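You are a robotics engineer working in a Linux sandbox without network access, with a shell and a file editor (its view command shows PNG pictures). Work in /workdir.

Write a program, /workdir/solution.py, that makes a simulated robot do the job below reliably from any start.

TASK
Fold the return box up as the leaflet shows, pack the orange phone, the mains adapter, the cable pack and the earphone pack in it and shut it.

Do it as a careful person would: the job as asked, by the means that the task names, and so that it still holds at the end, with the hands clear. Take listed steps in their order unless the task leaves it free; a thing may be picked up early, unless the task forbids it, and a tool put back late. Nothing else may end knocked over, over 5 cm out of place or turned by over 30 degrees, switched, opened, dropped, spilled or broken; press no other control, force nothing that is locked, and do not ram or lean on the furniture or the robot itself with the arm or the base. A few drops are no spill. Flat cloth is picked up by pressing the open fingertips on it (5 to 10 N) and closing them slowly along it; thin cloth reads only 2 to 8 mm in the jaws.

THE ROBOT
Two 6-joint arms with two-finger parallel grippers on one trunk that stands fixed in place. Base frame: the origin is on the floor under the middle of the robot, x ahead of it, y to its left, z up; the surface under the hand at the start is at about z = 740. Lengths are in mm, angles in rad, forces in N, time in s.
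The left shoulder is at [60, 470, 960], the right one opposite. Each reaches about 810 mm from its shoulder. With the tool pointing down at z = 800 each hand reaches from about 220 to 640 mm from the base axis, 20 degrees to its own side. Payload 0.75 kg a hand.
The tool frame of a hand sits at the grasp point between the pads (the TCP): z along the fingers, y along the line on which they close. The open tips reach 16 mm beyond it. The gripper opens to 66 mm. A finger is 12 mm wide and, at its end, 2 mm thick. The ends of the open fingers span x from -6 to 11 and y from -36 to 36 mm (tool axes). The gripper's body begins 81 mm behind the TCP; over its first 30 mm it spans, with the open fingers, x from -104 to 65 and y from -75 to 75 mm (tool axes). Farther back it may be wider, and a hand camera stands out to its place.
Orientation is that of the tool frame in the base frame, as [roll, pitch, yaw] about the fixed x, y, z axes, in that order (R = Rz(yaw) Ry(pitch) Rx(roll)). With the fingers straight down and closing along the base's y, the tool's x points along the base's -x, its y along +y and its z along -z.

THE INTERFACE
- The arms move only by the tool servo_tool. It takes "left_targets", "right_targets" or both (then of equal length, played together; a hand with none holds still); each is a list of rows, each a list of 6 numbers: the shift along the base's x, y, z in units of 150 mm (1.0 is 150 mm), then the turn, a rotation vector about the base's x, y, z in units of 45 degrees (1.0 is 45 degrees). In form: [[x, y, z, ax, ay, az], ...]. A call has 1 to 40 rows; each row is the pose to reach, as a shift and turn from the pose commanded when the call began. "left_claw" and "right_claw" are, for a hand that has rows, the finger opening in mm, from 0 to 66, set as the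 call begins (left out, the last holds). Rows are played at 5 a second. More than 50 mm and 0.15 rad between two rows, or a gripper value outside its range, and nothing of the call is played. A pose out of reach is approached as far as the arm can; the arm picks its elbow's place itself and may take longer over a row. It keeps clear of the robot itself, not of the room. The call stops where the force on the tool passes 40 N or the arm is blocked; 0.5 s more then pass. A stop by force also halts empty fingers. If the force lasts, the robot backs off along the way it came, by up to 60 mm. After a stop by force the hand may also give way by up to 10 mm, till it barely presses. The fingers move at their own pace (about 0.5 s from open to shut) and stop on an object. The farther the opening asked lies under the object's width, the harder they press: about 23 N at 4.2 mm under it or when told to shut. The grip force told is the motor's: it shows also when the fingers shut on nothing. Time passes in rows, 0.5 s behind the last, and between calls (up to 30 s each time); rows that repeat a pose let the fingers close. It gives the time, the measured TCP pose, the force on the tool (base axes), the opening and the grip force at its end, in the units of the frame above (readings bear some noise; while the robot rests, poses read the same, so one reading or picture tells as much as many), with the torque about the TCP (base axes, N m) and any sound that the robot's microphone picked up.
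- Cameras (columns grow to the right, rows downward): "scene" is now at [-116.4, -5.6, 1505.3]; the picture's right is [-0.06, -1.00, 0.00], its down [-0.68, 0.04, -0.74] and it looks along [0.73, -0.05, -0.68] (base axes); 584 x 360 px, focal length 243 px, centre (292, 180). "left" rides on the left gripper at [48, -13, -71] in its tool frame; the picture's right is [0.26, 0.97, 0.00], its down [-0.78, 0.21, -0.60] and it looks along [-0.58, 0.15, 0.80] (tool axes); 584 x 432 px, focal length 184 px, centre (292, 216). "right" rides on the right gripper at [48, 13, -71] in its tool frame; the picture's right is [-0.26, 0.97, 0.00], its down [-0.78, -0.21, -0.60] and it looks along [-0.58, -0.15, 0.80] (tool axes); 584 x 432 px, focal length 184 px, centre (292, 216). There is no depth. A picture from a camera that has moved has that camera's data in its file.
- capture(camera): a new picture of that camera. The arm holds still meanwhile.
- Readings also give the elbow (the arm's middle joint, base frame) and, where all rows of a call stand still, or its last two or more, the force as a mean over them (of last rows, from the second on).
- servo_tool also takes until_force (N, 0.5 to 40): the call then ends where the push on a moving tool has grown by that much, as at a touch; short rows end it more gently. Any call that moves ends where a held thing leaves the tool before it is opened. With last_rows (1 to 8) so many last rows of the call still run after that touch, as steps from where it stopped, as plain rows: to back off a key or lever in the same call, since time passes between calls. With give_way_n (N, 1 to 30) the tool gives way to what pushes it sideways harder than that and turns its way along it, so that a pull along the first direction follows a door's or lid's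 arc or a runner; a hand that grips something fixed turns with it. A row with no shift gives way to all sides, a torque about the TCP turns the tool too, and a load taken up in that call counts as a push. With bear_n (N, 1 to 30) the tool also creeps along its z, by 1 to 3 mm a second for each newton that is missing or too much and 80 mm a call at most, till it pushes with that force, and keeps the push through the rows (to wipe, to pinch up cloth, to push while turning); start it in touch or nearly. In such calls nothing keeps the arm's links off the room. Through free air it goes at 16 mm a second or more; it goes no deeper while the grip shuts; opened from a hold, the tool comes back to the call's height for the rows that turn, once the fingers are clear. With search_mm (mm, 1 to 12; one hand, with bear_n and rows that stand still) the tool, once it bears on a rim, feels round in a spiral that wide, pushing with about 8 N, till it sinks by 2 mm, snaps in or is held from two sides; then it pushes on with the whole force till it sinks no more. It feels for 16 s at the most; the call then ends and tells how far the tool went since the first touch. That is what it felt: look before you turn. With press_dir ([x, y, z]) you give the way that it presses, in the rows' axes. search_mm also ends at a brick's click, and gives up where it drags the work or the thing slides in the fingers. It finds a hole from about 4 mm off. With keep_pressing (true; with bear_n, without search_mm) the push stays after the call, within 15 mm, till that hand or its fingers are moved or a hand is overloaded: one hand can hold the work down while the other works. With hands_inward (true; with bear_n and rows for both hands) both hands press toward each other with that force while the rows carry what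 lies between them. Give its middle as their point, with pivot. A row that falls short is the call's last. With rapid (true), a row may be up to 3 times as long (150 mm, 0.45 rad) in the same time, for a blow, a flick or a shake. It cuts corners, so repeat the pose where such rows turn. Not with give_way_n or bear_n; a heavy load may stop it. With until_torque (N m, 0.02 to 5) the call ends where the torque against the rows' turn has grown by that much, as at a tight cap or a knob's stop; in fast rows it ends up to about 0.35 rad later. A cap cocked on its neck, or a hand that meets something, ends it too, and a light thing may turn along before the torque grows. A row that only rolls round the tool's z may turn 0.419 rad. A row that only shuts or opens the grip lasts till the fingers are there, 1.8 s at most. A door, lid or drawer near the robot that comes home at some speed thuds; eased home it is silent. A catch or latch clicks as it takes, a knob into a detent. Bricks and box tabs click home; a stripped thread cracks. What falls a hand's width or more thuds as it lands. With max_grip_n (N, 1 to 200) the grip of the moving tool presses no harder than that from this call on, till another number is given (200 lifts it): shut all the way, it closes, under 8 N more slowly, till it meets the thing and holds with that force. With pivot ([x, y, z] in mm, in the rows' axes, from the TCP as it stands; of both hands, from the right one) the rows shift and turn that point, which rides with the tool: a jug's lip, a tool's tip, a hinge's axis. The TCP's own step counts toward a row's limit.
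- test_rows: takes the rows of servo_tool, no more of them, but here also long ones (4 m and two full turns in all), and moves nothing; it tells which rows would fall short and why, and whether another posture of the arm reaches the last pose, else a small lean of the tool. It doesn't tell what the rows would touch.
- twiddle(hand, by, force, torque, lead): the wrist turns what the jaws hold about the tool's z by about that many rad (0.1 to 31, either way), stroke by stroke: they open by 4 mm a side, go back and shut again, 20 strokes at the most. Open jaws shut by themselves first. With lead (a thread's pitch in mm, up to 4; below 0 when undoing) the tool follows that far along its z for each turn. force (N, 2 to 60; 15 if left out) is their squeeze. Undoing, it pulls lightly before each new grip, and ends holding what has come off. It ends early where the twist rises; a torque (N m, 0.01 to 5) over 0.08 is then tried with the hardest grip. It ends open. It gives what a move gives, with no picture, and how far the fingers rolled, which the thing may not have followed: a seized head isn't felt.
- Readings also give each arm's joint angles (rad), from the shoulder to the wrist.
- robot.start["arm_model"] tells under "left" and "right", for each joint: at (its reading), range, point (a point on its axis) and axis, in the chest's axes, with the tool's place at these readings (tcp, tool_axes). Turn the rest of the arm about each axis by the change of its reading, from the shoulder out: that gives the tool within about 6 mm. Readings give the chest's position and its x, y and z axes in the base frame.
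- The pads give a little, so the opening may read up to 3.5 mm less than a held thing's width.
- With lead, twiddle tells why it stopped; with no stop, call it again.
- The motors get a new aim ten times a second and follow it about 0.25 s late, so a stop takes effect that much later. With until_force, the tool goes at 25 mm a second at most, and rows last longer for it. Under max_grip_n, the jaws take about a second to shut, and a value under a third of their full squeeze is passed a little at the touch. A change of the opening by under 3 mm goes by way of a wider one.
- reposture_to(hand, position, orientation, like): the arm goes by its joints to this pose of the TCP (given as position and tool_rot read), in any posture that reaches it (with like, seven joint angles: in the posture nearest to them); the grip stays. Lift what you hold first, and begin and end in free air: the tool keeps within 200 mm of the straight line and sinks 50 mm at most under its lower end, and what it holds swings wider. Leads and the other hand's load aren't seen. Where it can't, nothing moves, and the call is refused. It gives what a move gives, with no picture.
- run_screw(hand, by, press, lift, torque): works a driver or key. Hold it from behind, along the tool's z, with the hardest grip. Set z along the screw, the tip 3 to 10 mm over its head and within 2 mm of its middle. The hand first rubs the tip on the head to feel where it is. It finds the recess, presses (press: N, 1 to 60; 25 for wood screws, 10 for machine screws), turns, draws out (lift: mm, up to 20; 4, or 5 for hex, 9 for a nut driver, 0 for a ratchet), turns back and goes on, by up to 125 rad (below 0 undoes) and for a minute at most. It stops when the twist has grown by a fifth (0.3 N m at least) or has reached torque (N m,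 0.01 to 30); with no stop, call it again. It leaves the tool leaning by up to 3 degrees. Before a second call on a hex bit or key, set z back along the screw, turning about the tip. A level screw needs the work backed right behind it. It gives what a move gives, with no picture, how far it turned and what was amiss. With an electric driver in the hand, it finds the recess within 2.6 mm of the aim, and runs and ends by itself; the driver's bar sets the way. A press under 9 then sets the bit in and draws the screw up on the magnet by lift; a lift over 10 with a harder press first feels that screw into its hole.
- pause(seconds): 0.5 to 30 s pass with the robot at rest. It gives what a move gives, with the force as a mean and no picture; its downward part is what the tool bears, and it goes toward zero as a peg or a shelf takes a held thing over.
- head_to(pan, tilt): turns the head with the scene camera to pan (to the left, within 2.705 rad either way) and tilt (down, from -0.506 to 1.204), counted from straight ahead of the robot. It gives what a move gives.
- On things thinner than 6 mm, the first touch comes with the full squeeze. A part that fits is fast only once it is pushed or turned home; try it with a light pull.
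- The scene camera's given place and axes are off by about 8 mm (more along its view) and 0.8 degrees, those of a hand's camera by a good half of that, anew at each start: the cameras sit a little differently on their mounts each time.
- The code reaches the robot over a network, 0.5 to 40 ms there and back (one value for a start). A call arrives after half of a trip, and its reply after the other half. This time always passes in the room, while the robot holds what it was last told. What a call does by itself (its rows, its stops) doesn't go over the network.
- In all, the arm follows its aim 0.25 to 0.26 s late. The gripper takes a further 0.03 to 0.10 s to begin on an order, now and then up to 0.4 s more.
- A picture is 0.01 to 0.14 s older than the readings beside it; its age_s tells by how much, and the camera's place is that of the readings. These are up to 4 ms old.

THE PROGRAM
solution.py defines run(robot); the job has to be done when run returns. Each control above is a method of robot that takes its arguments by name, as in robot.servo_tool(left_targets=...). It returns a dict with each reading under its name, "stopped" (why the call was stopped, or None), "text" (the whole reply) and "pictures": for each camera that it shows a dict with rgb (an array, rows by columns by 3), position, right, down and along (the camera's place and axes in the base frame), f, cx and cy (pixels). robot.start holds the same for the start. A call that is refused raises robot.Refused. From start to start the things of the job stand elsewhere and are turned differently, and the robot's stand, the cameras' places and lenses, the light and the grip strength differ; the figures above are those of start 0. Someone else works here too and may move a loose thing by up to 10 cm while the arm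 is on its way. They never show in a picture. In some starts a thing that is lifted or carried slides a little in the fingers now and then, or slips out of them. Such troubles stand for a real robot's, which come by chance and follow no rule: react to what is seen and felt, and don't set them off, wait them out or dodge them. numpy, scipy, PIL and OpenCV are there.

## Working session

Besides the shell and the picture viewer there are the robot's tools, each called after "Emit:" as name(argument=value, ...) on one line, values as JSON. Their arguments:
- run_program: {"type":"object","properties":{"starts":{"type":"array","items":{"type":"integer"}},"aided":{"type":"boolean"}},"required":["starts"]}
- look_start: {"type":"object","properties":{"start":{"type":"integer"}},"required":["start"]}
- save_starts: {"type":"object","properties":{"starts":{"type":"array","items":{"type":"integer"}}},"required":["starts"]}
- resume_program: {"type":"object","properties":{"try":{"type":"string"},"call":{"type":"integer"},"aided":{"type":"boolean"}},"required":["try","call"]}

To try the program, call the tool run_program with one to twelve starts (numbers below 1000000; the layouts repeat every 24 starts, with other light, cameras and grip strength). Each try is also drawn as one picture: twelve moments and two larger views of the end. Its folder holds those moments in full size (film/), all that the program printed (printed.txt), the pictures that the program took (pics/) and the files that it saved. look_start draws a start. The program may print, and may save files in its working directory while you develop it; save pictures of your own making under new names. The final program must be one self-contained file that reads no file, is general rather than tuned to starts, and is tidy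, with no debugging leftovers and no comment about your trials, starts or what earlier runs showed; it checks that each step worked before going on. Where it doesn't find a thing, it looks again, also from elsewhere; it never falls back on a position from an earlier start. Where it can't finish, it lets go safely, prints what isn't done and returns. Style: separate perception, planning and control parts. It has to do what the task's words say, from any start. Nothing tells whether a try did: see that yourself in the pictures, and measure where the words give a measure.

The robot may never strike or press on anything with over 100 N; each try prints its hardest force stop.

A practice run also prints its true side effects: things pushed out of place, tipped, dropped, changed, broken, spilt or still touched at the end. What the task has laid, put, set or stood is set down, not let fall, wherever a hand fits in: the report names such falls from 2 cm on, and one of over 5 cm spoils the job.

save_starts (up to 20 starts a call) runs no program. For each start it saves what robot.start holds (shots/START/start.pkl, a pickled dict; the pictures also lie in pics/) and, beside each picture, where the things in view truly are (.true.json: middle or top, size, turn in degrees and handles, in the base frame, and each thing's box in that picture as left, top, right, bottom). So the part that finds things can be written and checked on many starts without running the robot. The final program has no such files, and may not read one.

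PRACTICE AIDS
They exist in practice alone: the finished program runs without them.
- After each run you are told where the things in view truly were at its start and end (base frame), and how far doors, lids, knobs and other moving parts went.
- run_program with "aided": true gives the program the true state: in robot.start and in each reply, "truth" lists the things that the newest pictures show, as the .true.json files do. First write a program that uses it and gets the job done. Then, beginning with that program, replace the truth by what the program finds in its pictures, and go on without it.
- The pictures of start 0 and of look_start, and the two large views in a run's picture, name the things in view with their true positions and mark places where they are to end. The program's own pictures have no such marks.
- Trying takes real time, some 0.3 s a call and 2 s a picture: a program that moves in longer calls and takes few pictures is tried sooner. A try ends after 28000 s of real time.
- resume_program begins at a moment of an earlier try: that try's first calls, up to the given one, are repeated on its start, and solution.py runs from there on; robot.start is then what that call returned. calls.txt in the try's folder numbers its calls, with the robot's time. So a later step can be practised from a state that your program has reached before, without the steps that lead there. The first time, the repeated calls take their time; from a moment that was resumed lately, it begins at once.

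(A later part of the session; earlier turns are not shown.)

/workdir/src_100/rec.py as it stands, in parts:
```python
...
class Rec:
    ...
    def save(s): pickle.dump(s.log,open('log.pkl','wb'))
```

Emit:
run_program(starts=[308,309,310,311,312,313,314,315,316,317])

```text
start 308: the program ran to its end; ended at 1128 s after 728 calls; force stops 0; side effects: none; picture: runs/100_start308/film.png
truly, at the start (base frame, mm): return box middle [442.0, 39.0, 741.0], turned 161.0 degrees; orange phone middle [564.0, 306.0, 748.0], turned 86.0 degrees; return box inside top [441.0, 37.0, 743.0], turned 161.0 degrees; mains adapter middle [460.0, 331.0, 751.0], turned -27.0 degrees; cable pack middle [509.0, -316.0, 750.0], turned -73.0 degrees; earphone pack middle [332.0, -357.0, 749.0], turned -121.0 degrees; return box right front ear middle [357.0, 173.0, 741.0], turned to -0.0 degrees (shut 90.0, open 0.0); return box wall top middle [482.0, 159.0, 741.0], turned to -0.0 degrees (shut 90.0, open 0.0); return box front wall middle [473.0, 133.0, 741.0], turned to -0.0 degrees (shut 90.0, open 0.0); return box inner wall middle [491.0, 185.0, 741.0], turned to -0.0 degrees (shut 90.0, open 0.0); return box right side middle [325.0, 79.0, 741.0], turned to 0.0 degrees (shut 90.0, open 0.0); return box lid middle [380.0, -143.0, 741.0], turned to 0.0 degrees (shut 90.0, open 0.0); return box right lid wing middle [272.0, -110.0, 741.0], turned to 0.0 degrees (shut 90.0, open 0.0); return box lid flap middle [352.0, -228.0, 741.0], turned to 0.0 degrees (shut 90.0, open 0.0); return box back wall middle [410.0, -55.0, 741.0], turned to -0.0 degrees (shut 90.0, open 0.0); return box right back ear middle [293.0, -15.0, 741.0], turned to 0.0 degrees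 (shut 90.0, open 0.0)
truly, at the end (base frame, mm): return box middle [375.0, -1.0, 741.0], turned -180.0 degrees; blue plug middle [350.0, 478.0, 744.0], turned 0.0 degrees; white plug middle [260.0, 463.0, 744.0], turned 0.0 degrees; black plug middle [305.0, 675.0, 745.0], turned 0.0 degrees; return box wall top middle [375.0, 70.0, 791.0], turned to 83.8 degrees (shut 90.0, open 0.0); return box front wall middle [375.0, 73.0, 766.0], turned to 89.4 degrees (shut 90.0, open 0.0); return box back wall middle [375.0, -76.0, 766.0], turned to 87.3 degrees (shut 90.0, open 0.0); return box lid flap middle [375.0, 62.0, 775.0], turned to 88.6 degrees (shut 90.0, open 0.0); return box inner wall middle [375.0, 66.0, 767.0], turned to 95.4 degrees (shut 90.0, open 0.0)
truly, parts that move: return box right front ear turns from 90 (shut) to 0 (open) degrees: -0 at the start, -27.9 to 147.1 on the way, 89.6 at the end; return box wall top turns from 90 (shut) to 0 (open) degrees: -0 at the start, -0 to 97.7 on the way, 83.8 at the end; return box front wall turns from 90 (shut) to 0 (open) degrees: -0 at the start, -0.1 to 91.2 on the way, 89.4 at the end; return box inner wall turns from 90 (shut) to 0 (open) degrees: -0 at the start, -0 to 104.3 on the way, 95.4 at the end; return box right side turns from 90 (shut) to 0 (open) degrees: 0 at the start, 0 to 146.3 on the way, 89.4 at the end; return box lid turns from 90 (shut) to 0 (open) degrees: 0 at the start, -0.7 to 91.2 on the way, 90.7 at the end; return box right lid wing turns from 90 (shut) to 0 (open) degrees: 0 at the start, 0 to 172 on the way, 100.2 at the end; return box lid flap turns from 90 (shut) to 0 (open) degrees: 0 at the start, 0 to 132.7 on the way, 88.6 at the end
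The box is folded, packed and shut.

start 309: the program ran to its end; ended at 1116 s after 739 calls; force stops 0; side effects: none; picture: runs/100_start309/film.png
truly, at the start (base frame, mm): return box middle [417.0, 4.0, 741.0], turned 179.0 degrees; orange phone middle [276.0, 238.0, 748.0], turned 0.0 degrees; return box inside top [417.0, 2.0, 743.0], turned 179.0 degrees; mains adapter middle [376.0, 264.0, 751.0], turned 45.0 degrees; cable pack middle [525.0, -358.0, 750.0], turned -6.0 degrees; earphone pack middle [333.0, -378.0, 749.0], turned 145.0 degrees; return box inner wall middle [420.0, 158.0, 741.0], turned to -0.0 degrees (shut 90.0, open 0.0); return box wall top middle [419.0, 131.0, 741.0], turned to -0.0 degrees (shut 90.0, open 0.0); return box front wall middle [419.0, 103.0, 741.0], turned to -0.0 degrees (shut 90.0, open 0.0); return box right front ear middle [295.0, 106.0, 741.0], turned to -0.0 degrees (shut 90.0, open 0.0); return box right lid wing middle [300.0, -189.0, 741.0], turned to 0.0 degrees (shut 90.0, open 0.0); return box lid flap middle [412.0, -277.0, 741.0], turned to 0.0 degrees (shut 90.0, open 0.0); return box lid middle [413.0, -188.0, 741.0], turned to 0.0 degrees (shut 90.0, open 0.0); return box left front ear middle [542.0, 102.0, 741.0], turned to -0.0 degrees (shut 90.0, open 0.0); return box right side middle [293.0, 6.0, 741.0], turned to 0.0 degrees (shut 90.0, open 0.0); return box back wall middle [415.0, -95.0, 741.0], turned to -0.0 degrees (shut 90.0, open 0.0)
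truly, at the end (base frame, mm): return box middle [376.0, 4.0, 741.0], turned -179.0 degrees; blue plug middle [350.0, 428.0, 744.0], turned 0.0 degrees; white plug middle [260.0, 413.0, 744.0], turned 0.0 degrees; black plug middle [305.0, 625.0, 745.0], turned 0.0 degrees; return box wall top middle [375.0, 75.0, 791.0], turned to 81.4 degrees (shut 90.0, open 0.0); return box back wall middle [378.0, -72.0, 766.0], turned to 87.0 degrees (shut 90.0, open 0.0); return box front wall middle [375.0, 78.0, 766.0], turned to 89.5 degrees (shut 90.0, open 0.0); return box lid flap middle [375.0, 66.0, 786.0], turned to 91.2 degrees (shut 90.0, open 0.0); return box inner wall middle [375.0, 71.0, 767.0], turned to 97.6 degrees (shut 90.0, open 0.0)
truly, parts that move: return box inner wall turns from 90 (shut) to 0 (open) degrees: -0 at the start, -0 to 107.1 on the way, 97.6 at the end; return box wall top turns from 90 (shut) to 0 (open) degrees: -0 at the start, -0 to 97.1 on the way, 81.4 at the end; return box front wall turns from 90 (shut) to 0 (open) degrees: -0 at the start, -0.1 to 91.4 on the way, 89.5 at the end; return box right front ear turns from 90 (shut) to 0 (open) degrees: -0 at the start, -27.7 to 148.5 on the way, 89.6 at the end; return box right lid wing turns from 90 (shut) to 0 (open) degrees: 0 at the start, 0 to 172 on the way, 103.2 at the end; return box lid flap turns from 90 (shut) to 0 (open) degrees: 0 at the start, 0 to 128 on the way, 91.2 at the end; return box lid turns from 90 (shut) to 0 (open) degrees: 0 at the start, -0.5 to 87.1 on the way, 86.6 at the end; return box left front ear turns from 90 (shut) to 0 (open) degrees: -0 at the start, -20.5 to 147.6 on the way, 89.6 at the end
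The box is folded, packed and shut.

start 310: the program ran to its end; ended at 1291 s after 842 calls; force stops 0; side effects: none; picture: runs/100_start310/film.png
truly, at the start (base frame, mm): return box middle [428.0, -48.0, 741.0], turned -150.0 degrees; orange phone middle [551.0, 345.0, 748.0], turned -51.0 degrees; return box inside top [429.0, -49.0, 743.0], turned -150.0 degrees; mains adapter middle [338.0, 221.0, 751.0], turned 114.0 degrees; cable pack middle [332.0, -282.0, 750.0], turned -179.0 degrees; earphone pack middle [309.0, -377.0, 749.0], turned -141.0 degrees; return box inner wall middle [351.0, 85.0, 741.0], turned to -0.0 degrees (shut 90.0, open 0.0); return box wall top middle [365.0, 61.0, 741.0], turned to -0.0 degrees (shut 90.0, open 0.0); return box front wall middle [379.0, 37.0, 741.0], turned to -0.0 degrees (shut 90.0, open 0.0); return box left front ear middle [485.0, 101.0, 741.0], turned to -0.0 degrees (shut 90.0, open 0.0); return box left side middle [535.0, 14.0, 741.0], turned to 0.0 degrees (shut 90.0, open 0.0); return box right front ear middle [271.0, -24.0, 741.0], turned to -0.0 degrees (shut 90.0, open 0.0); return box right back ear middle [371.0, -195.0, 741.0], turned to 0.0 degrees (shut 90.0, open 0.0); return box right lid wing middle [429.0, -274.0, 741.0], turned to 0.0 degrees (shut 90.0, open 0.0); return box right side middle [322.0, -110.0, 741.0], turned to 0.0 degrees (shut 90.0, open 0.0); return box back wall middle [478.0, -133.0, 741.0], turned to -0.0 degrees (shut 90.0, open 0.0)
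truly, at the end (base frame, mm): return box middle [378.0, 5.0, 741.0], turned -179.0 degrees; white plug middle [310.0, 463.0, 744.0], turned 0.0 degrees; blue plug middle [400.0, 478.0, 744.0], turned 0.0 degrees; black plug middle [355.0, 675.0, 745.0], turned 0.0 degrees; return box wall top middle [377.0, 76.0, 791.0], turned to 81.5 degrees (shut 90.0, open 0.0); return box front wall middle [377.0, 80.0, 766.0], turned to 89.5 degrees (shut 90.0, open 0.0); return box back wall middle [380.0, -70.0, 766.0], turned to 87.5 degrees (shut 90.0, open 0.0); return box inner wall middle [377.0, 73.0, 767.0], turned to 97.5 degrees (shut 90.0, open 0.0); return box lid flap middle [377.0, 68.0, 769.0], turned to 86.6 degrees (shut 90.0, open 0.0)
truly, parts that move: return box inner wall turns from 90 (shut) to 0 (open) degrees: -0 at the start, -0 to 109 on the way, 97.5 at the end; return box wall top turns from 90 (shut) to 0 (open) degrees: -0 at the start, -0 to 97.1 on the way, 81.5 at the end; return box front wall turns from 90 (shut) to 0 (open) degrees: -0 at the start, -0.1 to 92 on the way, 89.5 at the end; return box left front ear turns from 90 (shut) to 0 (open) degrees: -0 at the start, -24.3 to 148.4 on the way, 89.6 at the end; return box left side turns from 90 (shut) to 0 (open) degrees: 0 at the start, 0 to 145.1 on the way, 89.4 at the end; return box right front ear turns from 90 (shut) to 0 (open) degrees: -0 at the start, -23.5 to 147.5 on the way, 89.6 at the end; return box right back ear turns from 90 (shut) to 0 (open) degrees: 0 at the start, -23.5 to 154.7 on the way, 89.4 at the end; return box right lid wing turns from 90 (shut) to 0 (open) degrees: 0 at the start, 0 to 172 on the way, 100.1 at the end
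The box is folded, packed and shut.

start 311: the program ran to its end; ended at 1349 s after 893 calls; force stops 0; side effects: none; picture: runs/100_start311/film.png
truly, at the start (base frame, mm): return box middle [398.0, 44.0, 741.0], turned -154.0 degrees; orange phone middle [528.0, 344.0, 748.0], turned 114.0 degrees; return box inside top [398.0, 43.0, 743.0], turned -154.0 degrees; mains adapter middle [370.0, 308.0, 751.0], turned 7.0 degrees; cable pack middle [354.0, -345.0, 750.0], turned 136.0 degrees; earphone pack middle [519.0, -359.0, 749.0], turned 80.0 degrees; return box front wall middle [355.0, 133.0, 741.0], turned to -0.0 degrees (shut 90.0, open 0.0); return box wall top middle [343.0, 158.0, 741.0], turned to -0.0 degrees (shut 90.0, open 0.0); return box inner wall middle [331.0, 183.0, 741.0], turned to -0.0 degrees (shut 90.0, open 0.0); return box left front ear middle [466.0, 188.0, 741.0], turned to -0.0 degrees (shut 90.0, open 0.0); return box left side middle [509.0, 97.0, 741.0], turned to 0.0 degrees (shut 90.0, open 0.0); return box right front ear middle [243.0, 81.0, 741.0], turned to -0.0 degrees (shut 90.0, open 0.0); return box right side middle [286.0, -9.0, 741.0], turned to 0.0 degrees (shut 90.0, open 0.0); return box back wall middle [440.0, -45.0, 741.0], turned to -0.0 degrees (shut 90.0, open 0.0); return box left back ear middle [551.0, 9.0, 741.0], turned to 0.0 degrees (shut 90.0, open 0.0); return box right back ear middle [329.0, -98.0, 741.0], turned to 0.0 degrees (shut 90.0, open 0.0)
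truly, at the end (base frame, mm): return box middle [379.0, 6.0, 741.0], turned -178.0 degrees; white plug middle [310.0, 463.0, 744.0], turned 0.0 degrees; blue plug middle [400.0, 478.0, 744.0], turned 0.0 degrees; black plug middle [355.0, 675.0, 745.0], turned 0.0 degrees; return box wall top middle [376.0, 77.0, 791.0], turned to 81.7 degrees (shut 90.0, open 0.0); return box front wall middle [376.0, 80.0, 766.0], turned to 89.5 degrees (shut 90.0, open 0.0); return box back wall middle [381.0, -69.0, 766.0], turned to 87.5 degrees (shut 90.0, open 0.0); return box inner wall middle [376.0, 73.0, 767.0], turned to 97.4 degrees (shut 90.0, open 0.0)
truly, parts that move: return box front wall turns from 90 (shut) to 0 (open) degrees: -0 at the start, -0.1 to 92.2 on the way, 89.5 at the end; return box wall top turns from 90 (shut) to 0 (open) degrees: -0 at the start, -0 to 97.1 on the way, 81.7 at the end; return box inner wall turns from 90 (shut) to 0 (open) degrees: -0 at the start, -0 to 108.7 on the way, 97.4 at the end; return box left front ear turns from 90 (shut) to 0 (open) degrees: -0 at the start, -27.9 to 149.7 on the way, 89.6 at the end; return box left side turns from 90 (shut) to 0 (open) degrees: 0 at the start, 0 to 146.7 on the way, 89.5 at the end; return box right front ear turns from 90 (shut) to 0 (open) degrees: -0 at the start, -27.9 to 145.7 on the way, 89.6 at the end; return box right side turns from 90 (shut) to 0 (open) degrees: 0 at the start, 0 to 146.7 on the way, 89.5 at the end; return box back wall turns from 90 (shut) to 0 (open) degrees: -0 at the start, -0.6 to 90.6 on the way, 87.5 at the end
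Trouble while trying to fold up the far side: a finger came down on something
Trouble while trying to pack the earphone pack: the earphone pack is not where it was
The box is folded, packed and shut.

start 312: the program ran to its end; ended at 1151 s after 744 calls; force stops 0; side effects: none; picture: runs/100_start312/film.png
truly, at the start (base frame, mm): return box middle [408.0, 26.0, 741.0], turned 165.0 degrees; orange phone middle [404.0, 377.0, 748.0], turned 114.0 degrees; return box inside top [408.0, 24.0, 743.0], turned 165.0 degrees; mains adapter middle [635.0, 276.0, 751.0], turned 11.0 degrees; cable pack middle [383.0, -351.0, 750.0], turned -24.0 degrees; earphone pack middle [629.0, -350.0, 749.0], turned 174.0 degrees; return box lid middle [359.0, -160.0, 741.0], turned to -0.0 degrees (shut 90.0, open 0.0); return box right front ear middle [314.0, 154.0, 741.0], turned to -0.0 degrees (shut 90.0, open 0.0); return box inner wall middle [447.0, 175.0, 741.0], turned to -0.0 degrees (shut 90.0, open 0.0); return box wall top middle [440.0, 149.0, 741.0], turned to -0.0 degrees (shut 90.0, open 0.0); return box left lid wing middle [468.0, -192.0, 741.0], turned to 0.0 degrees (shut 90.0, open 0.0); return box back wall middle [383.0, -70.0, 741.0], turned to -0.0 degrees (shut 90.0, open 0.0); return box front wall middle [433.0, 122.0, 741.0], turned to -0.0 degrees (shut 90.0, open 0.0); return box lid flap middle [337.0, -246.0, 741.0], turned to 0.0 degrees (shut 90.0, open 0.0); return box left back ear middle [503.0, -100.0, 741.0], turned to 0.0 degrees (shut 90.0, open 0.0); return box right lid wing middle [249.0, -134.0, 741.0], turned to 0.0 degrees (shut 90.0, open 0.0)
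truly, at the end (base frame, mm): return box middle [384.0, 7.0, 741.0], turned -179.0 degrees; white plug middle [310.0, 463.0, 744.0], turned 0.0 degrees; blue plug middle [400.0, 478.0, 744.0], turned 0.0 degrees; black plug middle [355.0, 675.0, 745.0], turned 0.0 degrees; return box wall top middle [384.0, 78.0, 791.0], turned to 83.7 degrees (shut 90.0, open 0.0); return box front wall middle [384.0, 82.0, 766.0], turned to 89.4 degrees (shut 90.0, open 0.0); return box inner wall middle [384.0, 74.0, 767.0], turned to 95.4 degrees (shut 90.0, open 0.0); return box back wall middle [385.0, -68.0, 766.0], turned to 87.6 degrees (shut 90.0, open 0.0)
truly, parts that move: return box lid turns from 90 (shut) to 0 (open) degrees: -0 at the start, -0.7 to 94.2 on the way, 94.2 at the end; return box right front ear turns from 90 (shut) to 0 (open) degrees: -0 at the start, -33.9 to 147 on the way, 89.6 at the end; return box inner wall turns from 90 (shut) to 0 (open) degrees: -0 at the start, -0 to 106.4 on the way, 95.4 at the end; return box wall top turns from 90 (shut) to 0 (open) degrees: -0 at the start, -0 to 97.4 on the way, 83.7 at the end; return box left lid wing turns from 90 (shut) to 0 (open) degrees: 0 at the start, 0 to 172 on the way, 99.9 at the end; return box back wall turns from 90 (shut) to 0 (open) degrees: -0 at the start, -0.9 to 90.5 on the way, 87.6 at the end; return box front wall turns from 90 (shut) to 0 (open) degrees: -0 at the start, -0.1 to 91.1 on the way, 89.4 at the end; return box lid flap turns from 90 (shut) to 0 (open) degrees: 0 at the start, 0 to 118.1 on the way, 85.5 at the end
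Trouble while trying to pack the orange phone: the orange phone is not where it was
The box is folded, packed and shut.

start 313: the program ran to its end; ended at 1168 s after 755 calls; force stops 0; side effects: none; picture: runs/100_start313/film.png
truly, at the start (base frame, mm): return box middle [438.0, -87.0, 741.0], turned -173.0 degrees; orange phone middle [667.0, 241.0, 748.0], turned -141.0 degrees; return box inside top [438.0, -88.0, 743.0], turned -173.0 degrees; mains adapter middle [539.0, 178.0, 751.0], turned -147.0 degrees; cable pack middle [467.0, -457.0, 750.0], turned 149.0 degrees; earphone pack middle [649.0, -421.0, 749.0], turned -70.0 degrees; return box right lid wing middle [351.0, -295.0, 741.0], turned to 0.0 degrees (shut 90.0, open 0.0); return box lid flap middle [474.0, -366.0, 741.0], turned to 0.0 degrees (shut 90.0, open 0.0); return box lid middle [463.0, -277.0, 741.0], turned to 0.0 degrees (shut 90.0, open 0.0); return box inner wall middle [418.0, 66.0, 741.0], turned to -0.0 degrees (shut 90.0, open 0.0); return box wall top middle [421.0, 39.0, 741.0], turned to -0.0 degrees (shut 90.0, open 0.0); return box right front ear middle [302.0, -4.0, 741.0], turned to -0.0 degrees (shut 90.0, open 0.0); return box front wall middle [425.0, 11.0, 741.0], turned to -0.0 degrees (shut 90.0, open 0.0); return box right back ear middle [328.0, -200.0, 741.0], turned to 0.0 degrees (shut 90.0, open 0.0); return box back wall middle [451.0, -185.0, 741.0], turned to -0.0 degrees (shut 90.0, open 0.0); return box left lid wing middle [575.0, -266.0, 741.0], turned to 0.0 degrees (shut 90.0, open 0.0)
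truly, at the end (base frame, mm): return box middle [370.0, 4.0, 741.0], turned -179.0 degrees; white plug middle [310.0, 413.0, 744.0], turned 0.0 degrees; blue plug middle [400.0, 428.0, 744.0], turned 0.0 degrees; black plug middle [355.0, 625.0, 745.0], turned 0.0 degrees; return box wall top middle [369.0, 75.0, 791.0], turned to 81.5 degrees (shut 90.0, open 0.0); return box front wall middle [369.0, 78.0, 766.0], turned to 89.5 degrees (shut 90.0, open 0.0); return box inner wall middle [369.0, 71.0, 767.0], turned to 97.6 degrees (shut 90.0, open 0.0); return box lid flap middle [369.0, 67.0, 772.0], turned to 87.6 degrees (shut 90.0, open 0.0); return box back wall middle [371.0, -71.0, 766.0], turned to 87.4 degrees (shut 90.0, open 0.0)
truly, parts that move: return box right lid wing turns from 90 (shut) to 0 (open) degrees: 0 at the start, 0 to 172 on the way, 99.9 at the end; return box lid flap turns from 90 (shut) to 0 (open) degrees: 0 at the start, 0 to 123.3 on the way, 87.6 at the end; return box lid turns from 90 (shut) to 0 (open) degrees: 0 at the start, -0.7 to 92 on the way, 91.9 at the end; return box inner wall turns from 90 (shut) to 0 (open) degrees: -0 at the start, -0 to 109.7 on the way, 97.6 at the end; return box wall top turns from 90 (shut) to 0 (open) degrees: -0 at the start, -0 to 96.9 on the way, 81.5 at the end; return box right front ear turns from 90 (shut) to 0 (open) degrees: -0 at the start, -27.5 to 147.9 on the way, 89.6 at the end; return box front wall turns from 90 (shut) to 0 (open) degrees: -0 at the start, -0.1 to 91.1 on the way, 89.5 at the end; return box right back ear turns from 90 (shut) to 0 (open) degrees: 0 at the start, -27.5 to 153.7 on the way, 89.4 at the end
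The box is folded, packed and shut.

start 314: the program ran to its end; ended at 1172 s after 752 calls; force stops 0; side effects: none; picture: runs/100_start314/film.png
truly, at the start (base frame, mm): return box middle [424.0, -20.0, 741.0], turned 157.0 degrees; orange phone middle [545.0, 337.0, 748.0], turned 39.0 degrees; return box inside top [424.0, -21.0, 743.0], turned 157.0 degrees; mains adapter middle [375.0, 270.0, 751.0], turned 134.0 degrees; cable pack middle [552.0, -274.0, 750.0], turned -57.0 degrees; earphone pack middle [559.0, -388.0, 749.0], turned 101.0 degrees; return box lid middle [350.0, -197.0, 741.0], turned to 0.0 degrees (shut 90.0, open 0.0); return box lid flap middle [316.0, -279.0, 741.0], turned to 0.0 degrees (shut 90.0, open 0.0); return box back wall middle [386.0, -111.0, 741.0], turned to -0.0 degrees (shut 90.0, open 0.0); return box left lid wing middle [454.0, -244.0, 741.0], turned to 0.0 degrees (shut 90.0, open 0.0); return box right lid wing middle [245.0, -157.0, 741.0], turned to 0.0 degrees (shut 90.0, open 0.0); return box right side middle [310.0, 28.0, 741.0], turned to 0.0 degrees (shut 90.0, open 0.0); return box left back ear middle [501.0, -158.0, 741.0], turned to 0.0 degrees (shut 90.0, open 0.0); return box right front ear middle [349.0, 120.0, 741.0], turned to -0.0 degrees (shut 90.0, open 0.0); return box right back ear middle [273.0, -63.0, 741.0], turned to 0.0 degrees (shut 90.0, open 0.0); return box left side middle [539.0, -67.0, 741.0], turned to 0.0 degrees (shut 90.0, open 0.0)
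truly, at the end (base frame, mm): return box middle [376.0, 0.0, 741.0], turned -179.0 degrees; white plug middle [310.0, 463.0, 744.0], turned 0.0 degrees; blue plug middle [400.0, 478.0, 744.0], turned 0.0 degrees; black plug middle [355.0, 675.0, 745.0], turned 0.0 degrees; return box wall top middle [375.0, 71.0, 791.0], turned to 82.7 degrees (shut 90.0, open 0.0); return box front wall middle [375.0, 75.0, 766.0], turned to 89.5 degrees (shut 90.0, open 0.0); return box inner wall middle [375.0, 68.0, 767.0], turned to 96.4 degrees (shut 90.0, open 0.0); return box back wall middle [377.0, -75.0, 766.0], turned to 87.5 degrees (shut 90.0, open 0.0); return box lid flap middle [375.0, 63.0, 769.0], turned to 86.5 degrees (shut 90.0, open 0.0)
truly, parts that move: return box lid turns from 90 (shut) to 0 (open) degrees: 0 at the start, -0.4 to 93.4 on the way, 93.2 at the end; return box lid flap turns from 90 (shut) to 0 (open) degrees: 0 at the start, 0 to 122.7 on the way, 86.5 at the end; return box back wall turns from 90 (shut) to 0 (open) degrees: -0 at the start, -0.7 to 90.5 on the way, 87.5 at the end; return box left lid wing turns from 90 (shut) to 0 (open) degrees: 0 at the start, 0 to 172 on the way, 99.8 at the end; return box right lid wing turns from 90 (shut) to 0 (open) degrees: 0 at the start, 0 to 172 on the way, 100.3 at the end; return box right side turns from 90 (shut) to 0 (open) degrees: 0 at the start, 0 to 146.3 on the way, 89.6 at the end; return box left back ear turns from 90 (shut) to 0 (open) degrees: 0 at the start, -27.2 to 155.7 on the way, 89.4 at the end; return box right front ear turns from 90 (shut) to 0 (open) degrees: -0 at the start, -27.9 to 147 on the way, 89.6 at the end
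The box is folded, packed and shut.

start 315: the program ran to its end; ended at 1135 s after 739 calls; force stops 0; side effects: none; picture: runs/100_start315/film.png
truly, at the start (base frame, mm): return box middle [344.0, -84.0, 741.0], turned -160.0 degrees; orange phone middle [356.0, 212.0, 748.0], turned -154.0 degrees; return box inside top [345.0, -85.0, 743.0], turned -160.0 degrees; mains adapter middle [561.0, 155.0, 751.0], turned -75.0 degrees; cable pack middle [587.0, -398.0, 750.0], turned 88.0 degrees; earphone pack middle [478.0, -458.0, 749.0], turned -9.0 degrees; return box lid flap middle [439.0, -349.0, 741.0], turned to 0.0 degrees (shut 90.0, open 0.0); return box lid middle [409.0, -265.0, 741.0], turned to -0.0 degrees (shut 90.0, open 0.0); return box left lid wing middle [517.0, -230.0, 741.0], turned to 0.0 degrees (shut 90.0, open 0.0); return box right lid wing middle [304.0, -306.0, 741.0], turned to 0.0 degrees (shut 90.0, open 0.0); return box back wall middle [378.0, -177.0, 741.0], turned to -0.0 degrees (shut 90.0, open 0.0); return box left back ear middle [494.0, -135.0, 741.0], turned to 0.0 degrees (shut 90.0, open 0.0); return box wall top middle [302.0, 35.0, 741.0], turned to -0.0 degrees (shut 90.0, open 0.0); return box inner wall middle [293.0, 61.0, 741.0], turned to -0.0 degrees (shut 90.0, open 0.0); return box front wall middle [311.0, 9.0, 741.0], turned to -0.0 degrees (shut 90.0, open 0.0); return box right back ear middle [261.0, -218.0, 741.0], turned to 0.0 degrees (shut 90.0, open 0.0)
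truly, at the end (base frame, mm): return box middle [372.0, 0.0, 741.0], turned 180.0 degrees; blue plug middle [350.0, 378.0, 744.0], turned 0.0 degrees; white plug middle [260.0, 363.0, 744.0], turned 0.0 degrees; black plug middle [305.0, 575.0, 745.0], turned 0.0 degrees; return box wall top middle [372.0, 71.0, 791.0], turned to 81.7 degrees (shut 90.0, open 0.0); return box front wall middle [372.0, 74.0, 766.0], turned to 89.5 degrees (shut 90.0, open 0.0); return box back wall middle [371.0, -75.0, 766.0], turned to 87.4 degrees (shut 90.0, open 0.0); return box inner wall middle [372.0, 67.0, 767.0], turned to 97.4 degrees (shut 90.0, open 0.0); return box lid flap middle [372.0, 63.0, 771.0], turned to 87.5 degrees (shut 90.0, open 0.0)
truly, parts that move: return box lid flap turns from 90 (shut) to 0 (open) degrees: 0 at the start, 0 to 122 on the way, 87.5 at the end; return box lid turns from 90 (shut) to 0 (open) degrees: -0 at the start, -0.5 to 92.2 on the way, 92.2 at the end; return box left lid wing turns from 90 (shut) to 0 (open) degrees: 0 at the start, 0 to 172 on the way, 100.2 at the end; return box right lid wing turns from 90 (shut) to 0 (open) degrees: 0 at the start, 0 to 172 on the way, 100.5 at the end; return box back wall turns from 90 (shut) to 0 (open) degrees: -0 at the start, -0.8 to 90.5 on the way, 87.4 at the end; return box left back ear turns from 90 (shut) to 0 (open) degrees: 0 at the start, -25 to 155.8 on the way, 89.4 at the end; return box wall top turns from 90 (shut) to 0 (open) degrees: -0 at the start, -0 to 97.8 on the way, 81.7 at the end; return box inner wall turns from 90 (shut) to 0 (open) degrees: -0 at the start, -0 to 109.4 on the way, 97.4 at the end
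The box is folded, packed and shut.

start 316: the program ran to its end; ended at 1130 s after 741 calls; force stops 0; side effects: none; picture: runs/100_start316/film.png
truly, at the start (base frame, mm): return box middle [424.0, -19.0, 741.0], turned 152.0 degrees; orange phone middle [578.0, 271.0, 748.0], turned -153.0 degrees; return box inside top [423.0, -21.0, 743.0], turned 152.0 degrees; mains adapter middle [377.0, 378.0, 751.0], turned 133.0 degrees; cable pack middle [654.0, -306.0, 750.0], turned -124.0 degrees; earphone pack middle [296.0, -370.0, 749.0], turned 92.0 degrees; return box back wall middle [377.0, -106.0, 741.0], turned to -0.0 degrees (shut 90.0, open 0.0); return box right front ear middle [362.0, 127.0, 741.0], turned to -0.0 degrees (shut 90.0, open 0.0); return box lid middle [333.0, -189.0, 741.0], turned to -0.0 degrees (shut 90.0, open 0.0); return box right side middle [315.0, 39.0, 741.0], turned to 0.0 degrees (shut 90.0, open 0.0); return box right lid wing middle [232.0, -138.0, 741.0], turned to 0.0 degrees (shut 90.0, open 0.0); return box right back ear middle [269.0, -48.0, 741.0], turned to 0.0 degrees (shut 90.0, open 0.0); return box lid flap middle [291.0, -267.0, 741.0], turned to 0.0 degrees (shut 90.0, open 0.0); return box front wall middle [471.0, 68.0, 741.0], turned to -0.0 degrees (shut 90.0, open 0.0); return box wall top middle [484.0, 92.0, 741.0], turned to -0.0 degrees (shut 90.0, open 0.0); return box left lid wing middle [432.0, -245.0, 741.0], turned to 0.0 degrees (shut 90.0, open 0.0)
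truly, at the end (base frame, mm): return box middle [378.0, 3.0, 741.0], turned -180.0 degrees; white plug middle [310.0, 463.0, 744.0], turned 0.0 degrees; blue plug middle [400.0, 478.0, 744.0], turned 0.0 degrees; return box wall top middle [378.0, 74.0, 791.0], turned to 83.0 degrees (shut 90.0, open 0.0); return box front wall middle [378.0, 77.0, 766.0], turned to 89.5 degrees (shut 90.0, open 0.0); return box inner wall middle [378.0, 70.0, 767.0], turned to 96.1 degrees (shut 90.0, open 0.0); return box back wall middle [379.0, -72.0, 766.0], turned to 87.5 degrees (shut 90.0, open 0.0); return box lid flap middle [378.0, 66.0, 768.0], turned to 86.4 degrees (shut 90.0, open 0.0)
truly, parts that move: return box back wall turns from 90 (shut) to 0 (open) degrees: -0 at the start, -0.6 to 90.5 on the way, 87.5 at the end; return box right front ear turns from 90 (shut) to 0 (open) degrees: -0 at the start, -24.3 to 146.6 on the way, 89.6 at the end; return box lid turns from 90 (shut) to 0 (open) degrees: -0 at the start, -0.7 to 93.3 on the way, 93.3 at the end; return box right side turns from 90 (shut) to 0 (open) degrees: 0 at the start, 0 to 145 on the way, 89.5 at the end; return box right lid wing turns from 90 (shut) to 0 (open) degrees: 0 at the start, 0 to 172 on the way, 99.9 at the end; return box right back ear turns from 90 (shut) to 0 (open) degrees: 0 at the start, -24.2 to 153.4 on the way, 89.4 at the end; return box lid flap turns from 90 (shut) to 0 (open) degrees: 0 at the start, 0 to 119.7 on the way, 86.4 at the end; return box front wall turns from 90 (shut) to 0 (open) degrees: -0 at the start, -0.1 to 91.2 on the way, 89.5 at the end
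The box is folded, packed and shut.

start 317: the program ran to its end; ended at 1157 s after 737 calls; force stops 0; side effects: none; picture: runs/100_start317/film.png
truly, at the start (base frame, mm): return box middle [401.0, -59.0, 741.0], turned 153.0 degrees; orange phone middle [586.0, 188.0, 748.0], turned 176.0 degrees; return box inside top [400.0, -60.0, 743.0], turned 153.0 degrees; mains adapter middle [451.0, 285.0, 751.0], turned -139.0 degrees; cable pack middle [618.0, -329.0, 750.0], turned 174.0 degrees; earphone pack middle [430.0, -397.0, 749.0], turned 14.0 degrees; return box right front ear middle [336.0, 86.0, 741.0], turned to -0.0 degrees (shut 90.0, open 0.0); return box right side middle [290.0, -3.0, 741.0], turned to 0.0 degrees (shut 90.0, open 0.0); return box front wall middle [445.0, 29.0, 741.0], turned to -0.0 degrees (shut 90.0, open 0.0); return box wall top middle [458.0, 54.0, 741.0], turned to -0.0 degrees (shut 90.0, open 0.0); return box inner wall middle [470.0, 79.0, 741.0], turned to -0.0 degrees (shut 90.0, open 0.0); return box right back ear middle [246.0, -90.0, 741.0], turned to 0.0 degrees (shut 90.0, open 0.0); return box back wall middle [356.0, -147.0, 741.0], turned to -0.0 degrees (shut 90.0, open 0.0); return box lid middle [313.0, -230.0, 741.0], turned to -0.0 degrees (shut 90.0, open 0.0); return box left front ear middle [556.0, -26.0, 741.0], turned to -0.0 degrees (shut 90.0, open 0.0); return box right lid wing middle [211.0, -181.0, 741.0], turned to 0.0 degrees (shut 90.0, open 0.0)
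truly, at the end (base frame, mm): return box middle [375.0, 4.0, 741.0], turned -179.0 degrees; white plug middle [310.0, 463.0, 744.0], turned 0.0 degrees; blue plug middle [400.0, 478.0, 744.0], turned 0.0 degrees; black plug middle [355.0, 675.0, 745.0], turned 0.0 degrees; return box wall top middle [374.0, 75.0, 791.0], turned to 83.7 degrees (shut 90.0, open 0.0); return box front wall middle [374.0, 79.0, 766.0], turned to 89.4 degrees (shut 90.0, open 0.0); return box back wall middle [376.0, -71.0, 766.0], turned to 87.3 degrees (shut 90.0, open 0.0); return box lid flap middle [374.0, 67.0, 775.0], turned to 88.7 degrees (shut 90.0, open 0.0); return box inner wall middle [374.0, 72.0, 767.0], turned to 95.4 degrees (shut 90.0, open 0.0)
truly, parts that move: return box right front ear turns from 90 (shut) to 0 (open) degrees: -0 at the start, -28.6 to 146 on the way, 89.6 at the end; return box right side turns from 90 (shut) to 0 (open) degrees: 0 at the start, 0 to 147 on the way, 89.3 at the end; return box front wall turns from 90 (shut) to 0 (open) degrees: -0 at the start, -0.1 to 90.9 on the way, 89.4 at the end; return box wall top turns from 90 (shut) to 0 (open) degrees: -0 at the start, -0 to 97.5 on the way, 83.7 at the end; return box inner wall turns from 90 (shut) to 0 (open) degrees: -0 at the start, -0 to 106.2 on the way, 95.4 at the end; return box right back ear turns from 90 (shut) to 0 (open) degrees: 0 at the start, -28.5 to 155.2 on the way, 89.4 at the end; return box back wall turns from 90 (shut) to 0 (open) degrees: -0 at the start, -0.6 to 90.5 on the way, 87.3 at the end; return box lid turns from 90 (shut) to 0 (open) degrees: -0 at the start, -0.7 to 91.1 on the way, 90.6 at the end
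The box is folded, packed and shut.
```

```bash
cd /workdir && ls runs/100_start309 runs/100_start309/film && ls runs/100_start309/pics | tail -12
```

```text
runs/100_start309:
calls.txt
film
film.png
pics
printed.txt
solution.py

runs/100_start309/film:
00_0s.png
01_65s.png
02_107s.png
03_196s.png
04_290s.png
05_471s.png
06_546s.png
07_707s.png
08_812s.png
09_985s.png
10_1086s.png
11_1116s.png
740_left.json
740_left.png
758_left.json
758_left.png
766_left.json
766_left.png
784_scene.json
784_scene.png
787_left.json
787_left.png
790_scene.json
790_scene.png
```

View /workdir/runs/100_start309/film.png

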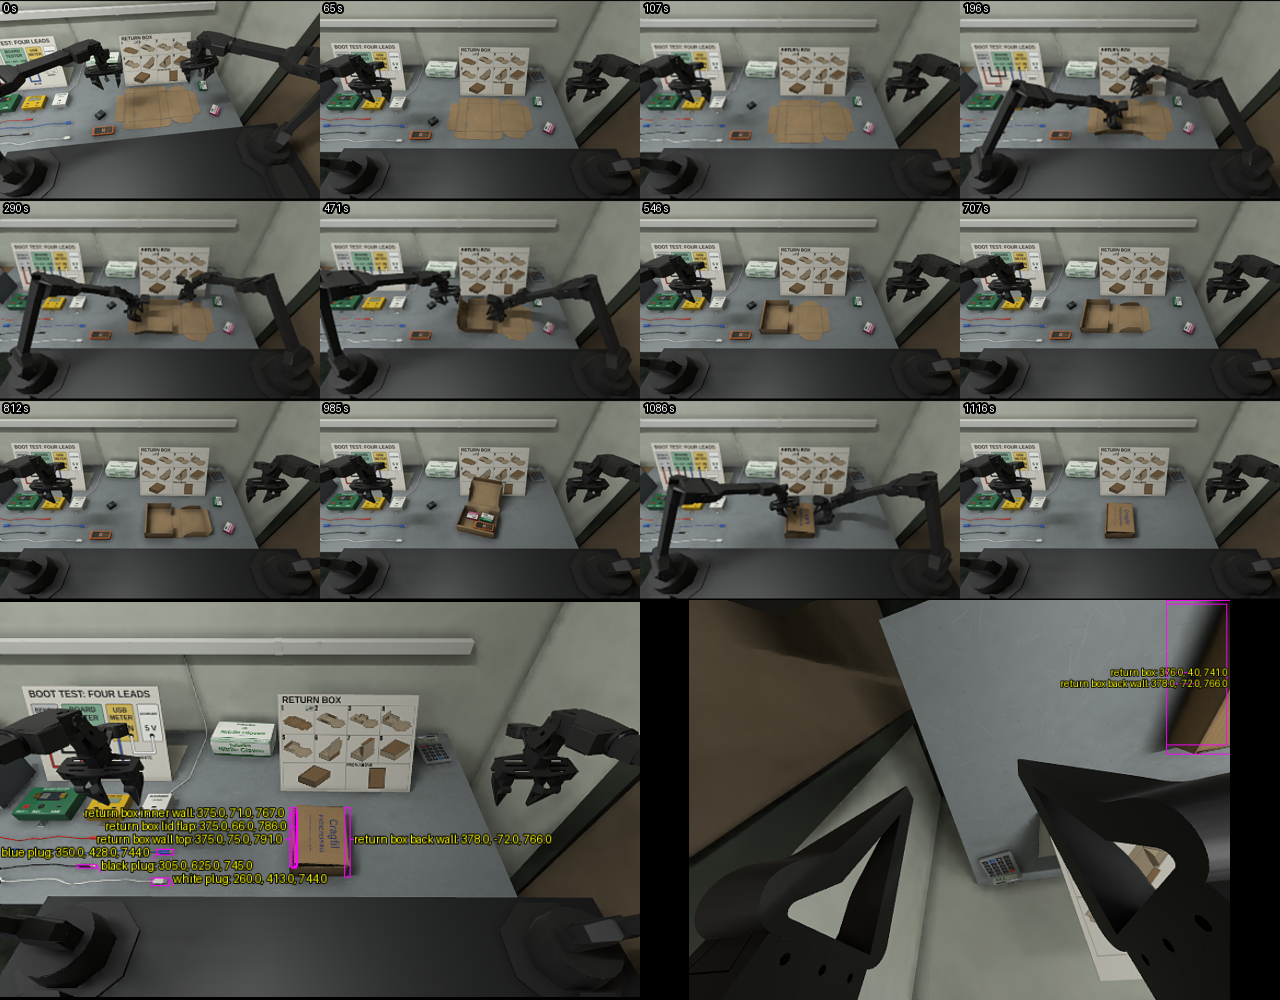

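```bash
cd /workdir && python - <<'E'
from PIL import Image
import glob
ims=[]
for s in (309,308,317,314):
    f=sorted(glob.glob(f'runs/100_start{s}/pics/*_left.png'))[-1]; print(f)
    ims.append(Image.open(f).convert('RGB'))
W,H=ims[0].size
o=Image.new('RGB',(2*W,2*H))
for i,m in enumerate(ims): o.paste(m,((i%2)*W,(i//2)*H))
o.save('v/a.png')
E
cat src/hands.py
```

```text
runs/100_start309/pics/787_left.png
runs/100_start308/pics/774_left.png
runs/100_start317/pics/785_left.png
runs/100_start314/pics/799_left.png
from ctl import *
from layout import *


class Hands:
    """Plays stances, given in the box's frame, on the two arms."""

    def __init__(self, arms, eyes):
        self.arms, self.eyes, self.box = arms, eyes, eyes.box
        self.level = {hand: 0.0 for hand in HANDS}
        self.stance = {}
        self.holder, self.press = None, np.zeros(3)

    def pose(self, hand, stance, place=None):
        arm = self.arms[hand]
        pose, arm.contact = stance.pose(self.box.place if place is None else place, hand)
        return raised(pose, self.level[hand])

    def tip(self, hand):
        """Where the working fingertip is, in the box's frame."""
        arm = self.arms[hand]
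        point = np.array([arm.contact[0], np.sign(arm.contact[1]) * arm.opening / 2, arm.contact[2]])
        return apply(inverse(self.box.place) @ arm.pose(), point) - self.level[hand] * UP

    def look(self, hand, shift=3.0):
        if self.eyes.look(hand, shift) is False:
            raise Trouble("the box is not where it was")

    def nudge(self, hand, shifts, claw=None, **options):
        self.arms.nudge(hand, np.array(shifts, float) @ self.box.place[:3, :3].T, claw, **options)

    def set_fingers(self, hand, opening, rows=3, **options):
        self.nudge(hand, np.zeros((rows, 3)), opening, **options)
        self.stance[hand] = self.stance[hand].but(opening=opening)

    def play(self, stances, rest=1, touch=()):
        """One row for each stance. A hand that holds the blank leans against the other's push."""
        stances = dict(stances)
        if self.holder and self.holder not in stances:
            (rows,), hold = stances.values(), self.stance[self.holder]
            stances[self.holder] = [hold.but(push=self.press - 0.7 * s.push * [1, 1, 0]) for s in rows]
        count = max(len(row) for row in stances.values())
        cuts = [i for i in range(1, count) if any(row[i].opening != row[i - 1].opening for row in stances.values())]
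        for first, end in zip([0] + cuts, cuts + [count]):
            part = {h: row[first:end] for h, row in stances.items()}
            paths = {h: [] if h == self.holder else [self.pose(h, s) for s in row] for h, row in part.items()}
            push = {h: [self.box.place[:3, :3] @ s.push for s in row] for h, row in part.items()}
            claws = {h: row[0].opening for h, row in part.items() if row[0].opening != self.stance[h].opening}
            self.stance.update({h: row[-1] for h, row in part.items()})
            self.arms.follow(paths, claws, push, touch, rest if end == count else 0)

    def work(self, hand, stances, group=4):
        """Play stances in touch with the card, with a short halt after every few."""
        for first in range(0, len(stances), group):
            self.play({hand: stances[first:first + group]}, rest=0, touch=[hand])

    def guide(self, hand, stances, press=14.0, shove=10.0):
        """Play row by row, and lean against whatever keeps the fingertip off its path."""
        arm, axes, extra = self.arms[hand], self.box.place[:3, :3], np.zeros(3)
        for stance in stances:
            self.play({hand: [stance.but(push=stance.push + axes.T @ extra)]}, rest=0, touch=[hand])
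            error = apply(arm.goal, arm.contact) - apply(arm.pose(), arm.contact)
            stiffness = np.linalg.inv(arm.compliance())
            if (extra + 0.6 * stiffness @ error)[2] < -press:
                error[2] = 0.0
            extra = np.clip(extra + 0.6 * stiffness @ error, [-shove, -shove, -press], [shove, shove, 4.0])

    def go(self, stances, speed=30.0, **options):
        claws = {h: s.opening for h, s in stances.items() if s.opening != self.stance[h].opening}
        self.stance.update(stances)
        self.arms.go({h: self.pose(h, s) for h, s in stances.items()}, speed, claws=claws, **options)

    def ease(self):
        """The holding hand lets up by degrees, so that it does not drag the blank."""
        arm, self.holder = self.arms[self.holder], None
        arm.settle()
        self.arms.follow({arm.hand: []}, push={arm.hand: [arm.push * part for part in (0.8, 0.6, 0.45, 0.3, 0.15, 0)]},
                         touch=[arm.hand], rest=5)

    def rise(self, hands, height):
        """Raise the hands till their lowest fingertips are at least that far over the table."""
        if self.holder in hands:
            self.ease()
        lows = {h: apply(self.arms[h].goal, block(TIP_X, (-WIDE / 2, WIDE / 2), TIP_Z))[:, 2].min() for h in hands}
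        lifts = {h: TABLE_Z + height - low for h, low in lows.items()}
        goals = {h: raised(self.arms[h].goal, lift) for h, lift in lifts.items() if lift > 1}
        if goals:
            self.arms.go(goals, 20.0)

    def travel(self, stances, height=85.0, speed=12.0):
        """Up, across and down again to the stances, without their push."""
        self.rise(stances, height)
        overs = {h: self.pose(h, s.but(max(0.0, height - s.tip[2]) * UP)) for h, s in stances.items()}
        self.arms.go(overs, claws={h: s.opening for h, s in stances.items()})
        self.stance.update(stances)
        if any(s.tip[2] < height for s in stances.values()):
            self.go(stances, speed)

    def approach(self, hand, stance, over, height=85.0):
        """Go to so many mm over a stance and look at the box from there."""
        self.travel({hand: stance.but(over * UP)}, height)
        self.look(hand)

    def land(self, stances, depth=16.0):
        """From just above, bring the fingertips down on what lies at the stances."""
        self.go({h: s.but(7 * UP) for h, s in stances.items()}, 6.0)
        for hand in self.arms.touch_down(list(stances), depth):
            wanted = self.pose(hand, stances[hand])
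            error = (apply(self.arms[hand].pose(), self.arms[hand].contact) - apply(wanted, self.arms[hand].contact))[2]
            if error + self.level[hand] > 9:
                raise Trouble("a finger came down on something")
            self.level[hand] = float(np.clip(self.level[hand] + error, -4, 4))

    def hold(self, hand, stance, press=23.0):
        """Press the blank down with one hand; the push stays till that hand is moved."""
        self.travel({hand: stance.but(22 * UP)})
        self.land({hand: stance})
        arm, push = self.arms[hand], 0.8 * press
        for _ in range(4):
            self.arms.follow({hand: []}, push={hand: -push * UP}, rest=2)
            lack = press - arm.force[2]
            if abs(lack) < 2.5:
                break
            push = min(push + 1.2 * lack, 2 * press)
        self.holder, self.press, self.stance[hand] = hand, arm.push, stance
        self.box.loosen(4.0)

    def park(self):
        """Take both hands out of the scene camera's way."""
        if self.holder:
            self.rise([h for h in HANDS if h != self.holder], 100.0)
        self.rise(HANDS, 100.0)
        self.arms.go(PARKING, 45.0, claws={hand: WIDE for hand in HANDS}, max_grip_n=200)
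        self.level = {hand: 0.0 for hand in HANDS}

    def withdraw(self):
        """After trouble: let go, draw both hands back along their fingers and park them."""
        self.holder, self.arms.carrying = None, False
        for _ in range(4):
            try:
                for arm in self.arms.arm.values():
                    arm.settle()
                    claws = {arm.hand: min(arm.opening + 10, WIDE)} if arm.grip > 3 and arm.opening > 1.5 else {}
                    self.arms.follow({arm.hand: []}, claws, touch=[arm.hand], rest=2, max_grip_n=200)
                    if arm.goal[2, 3] < TABLE_Z + 150:
                        self.arms.go({arm.hand: arm.goal @ frame(None, (0, 0, -45))}, 10.0)
                return self.park()
            except Trouble as trouble:
                print("While drawing back:", trouble)
```

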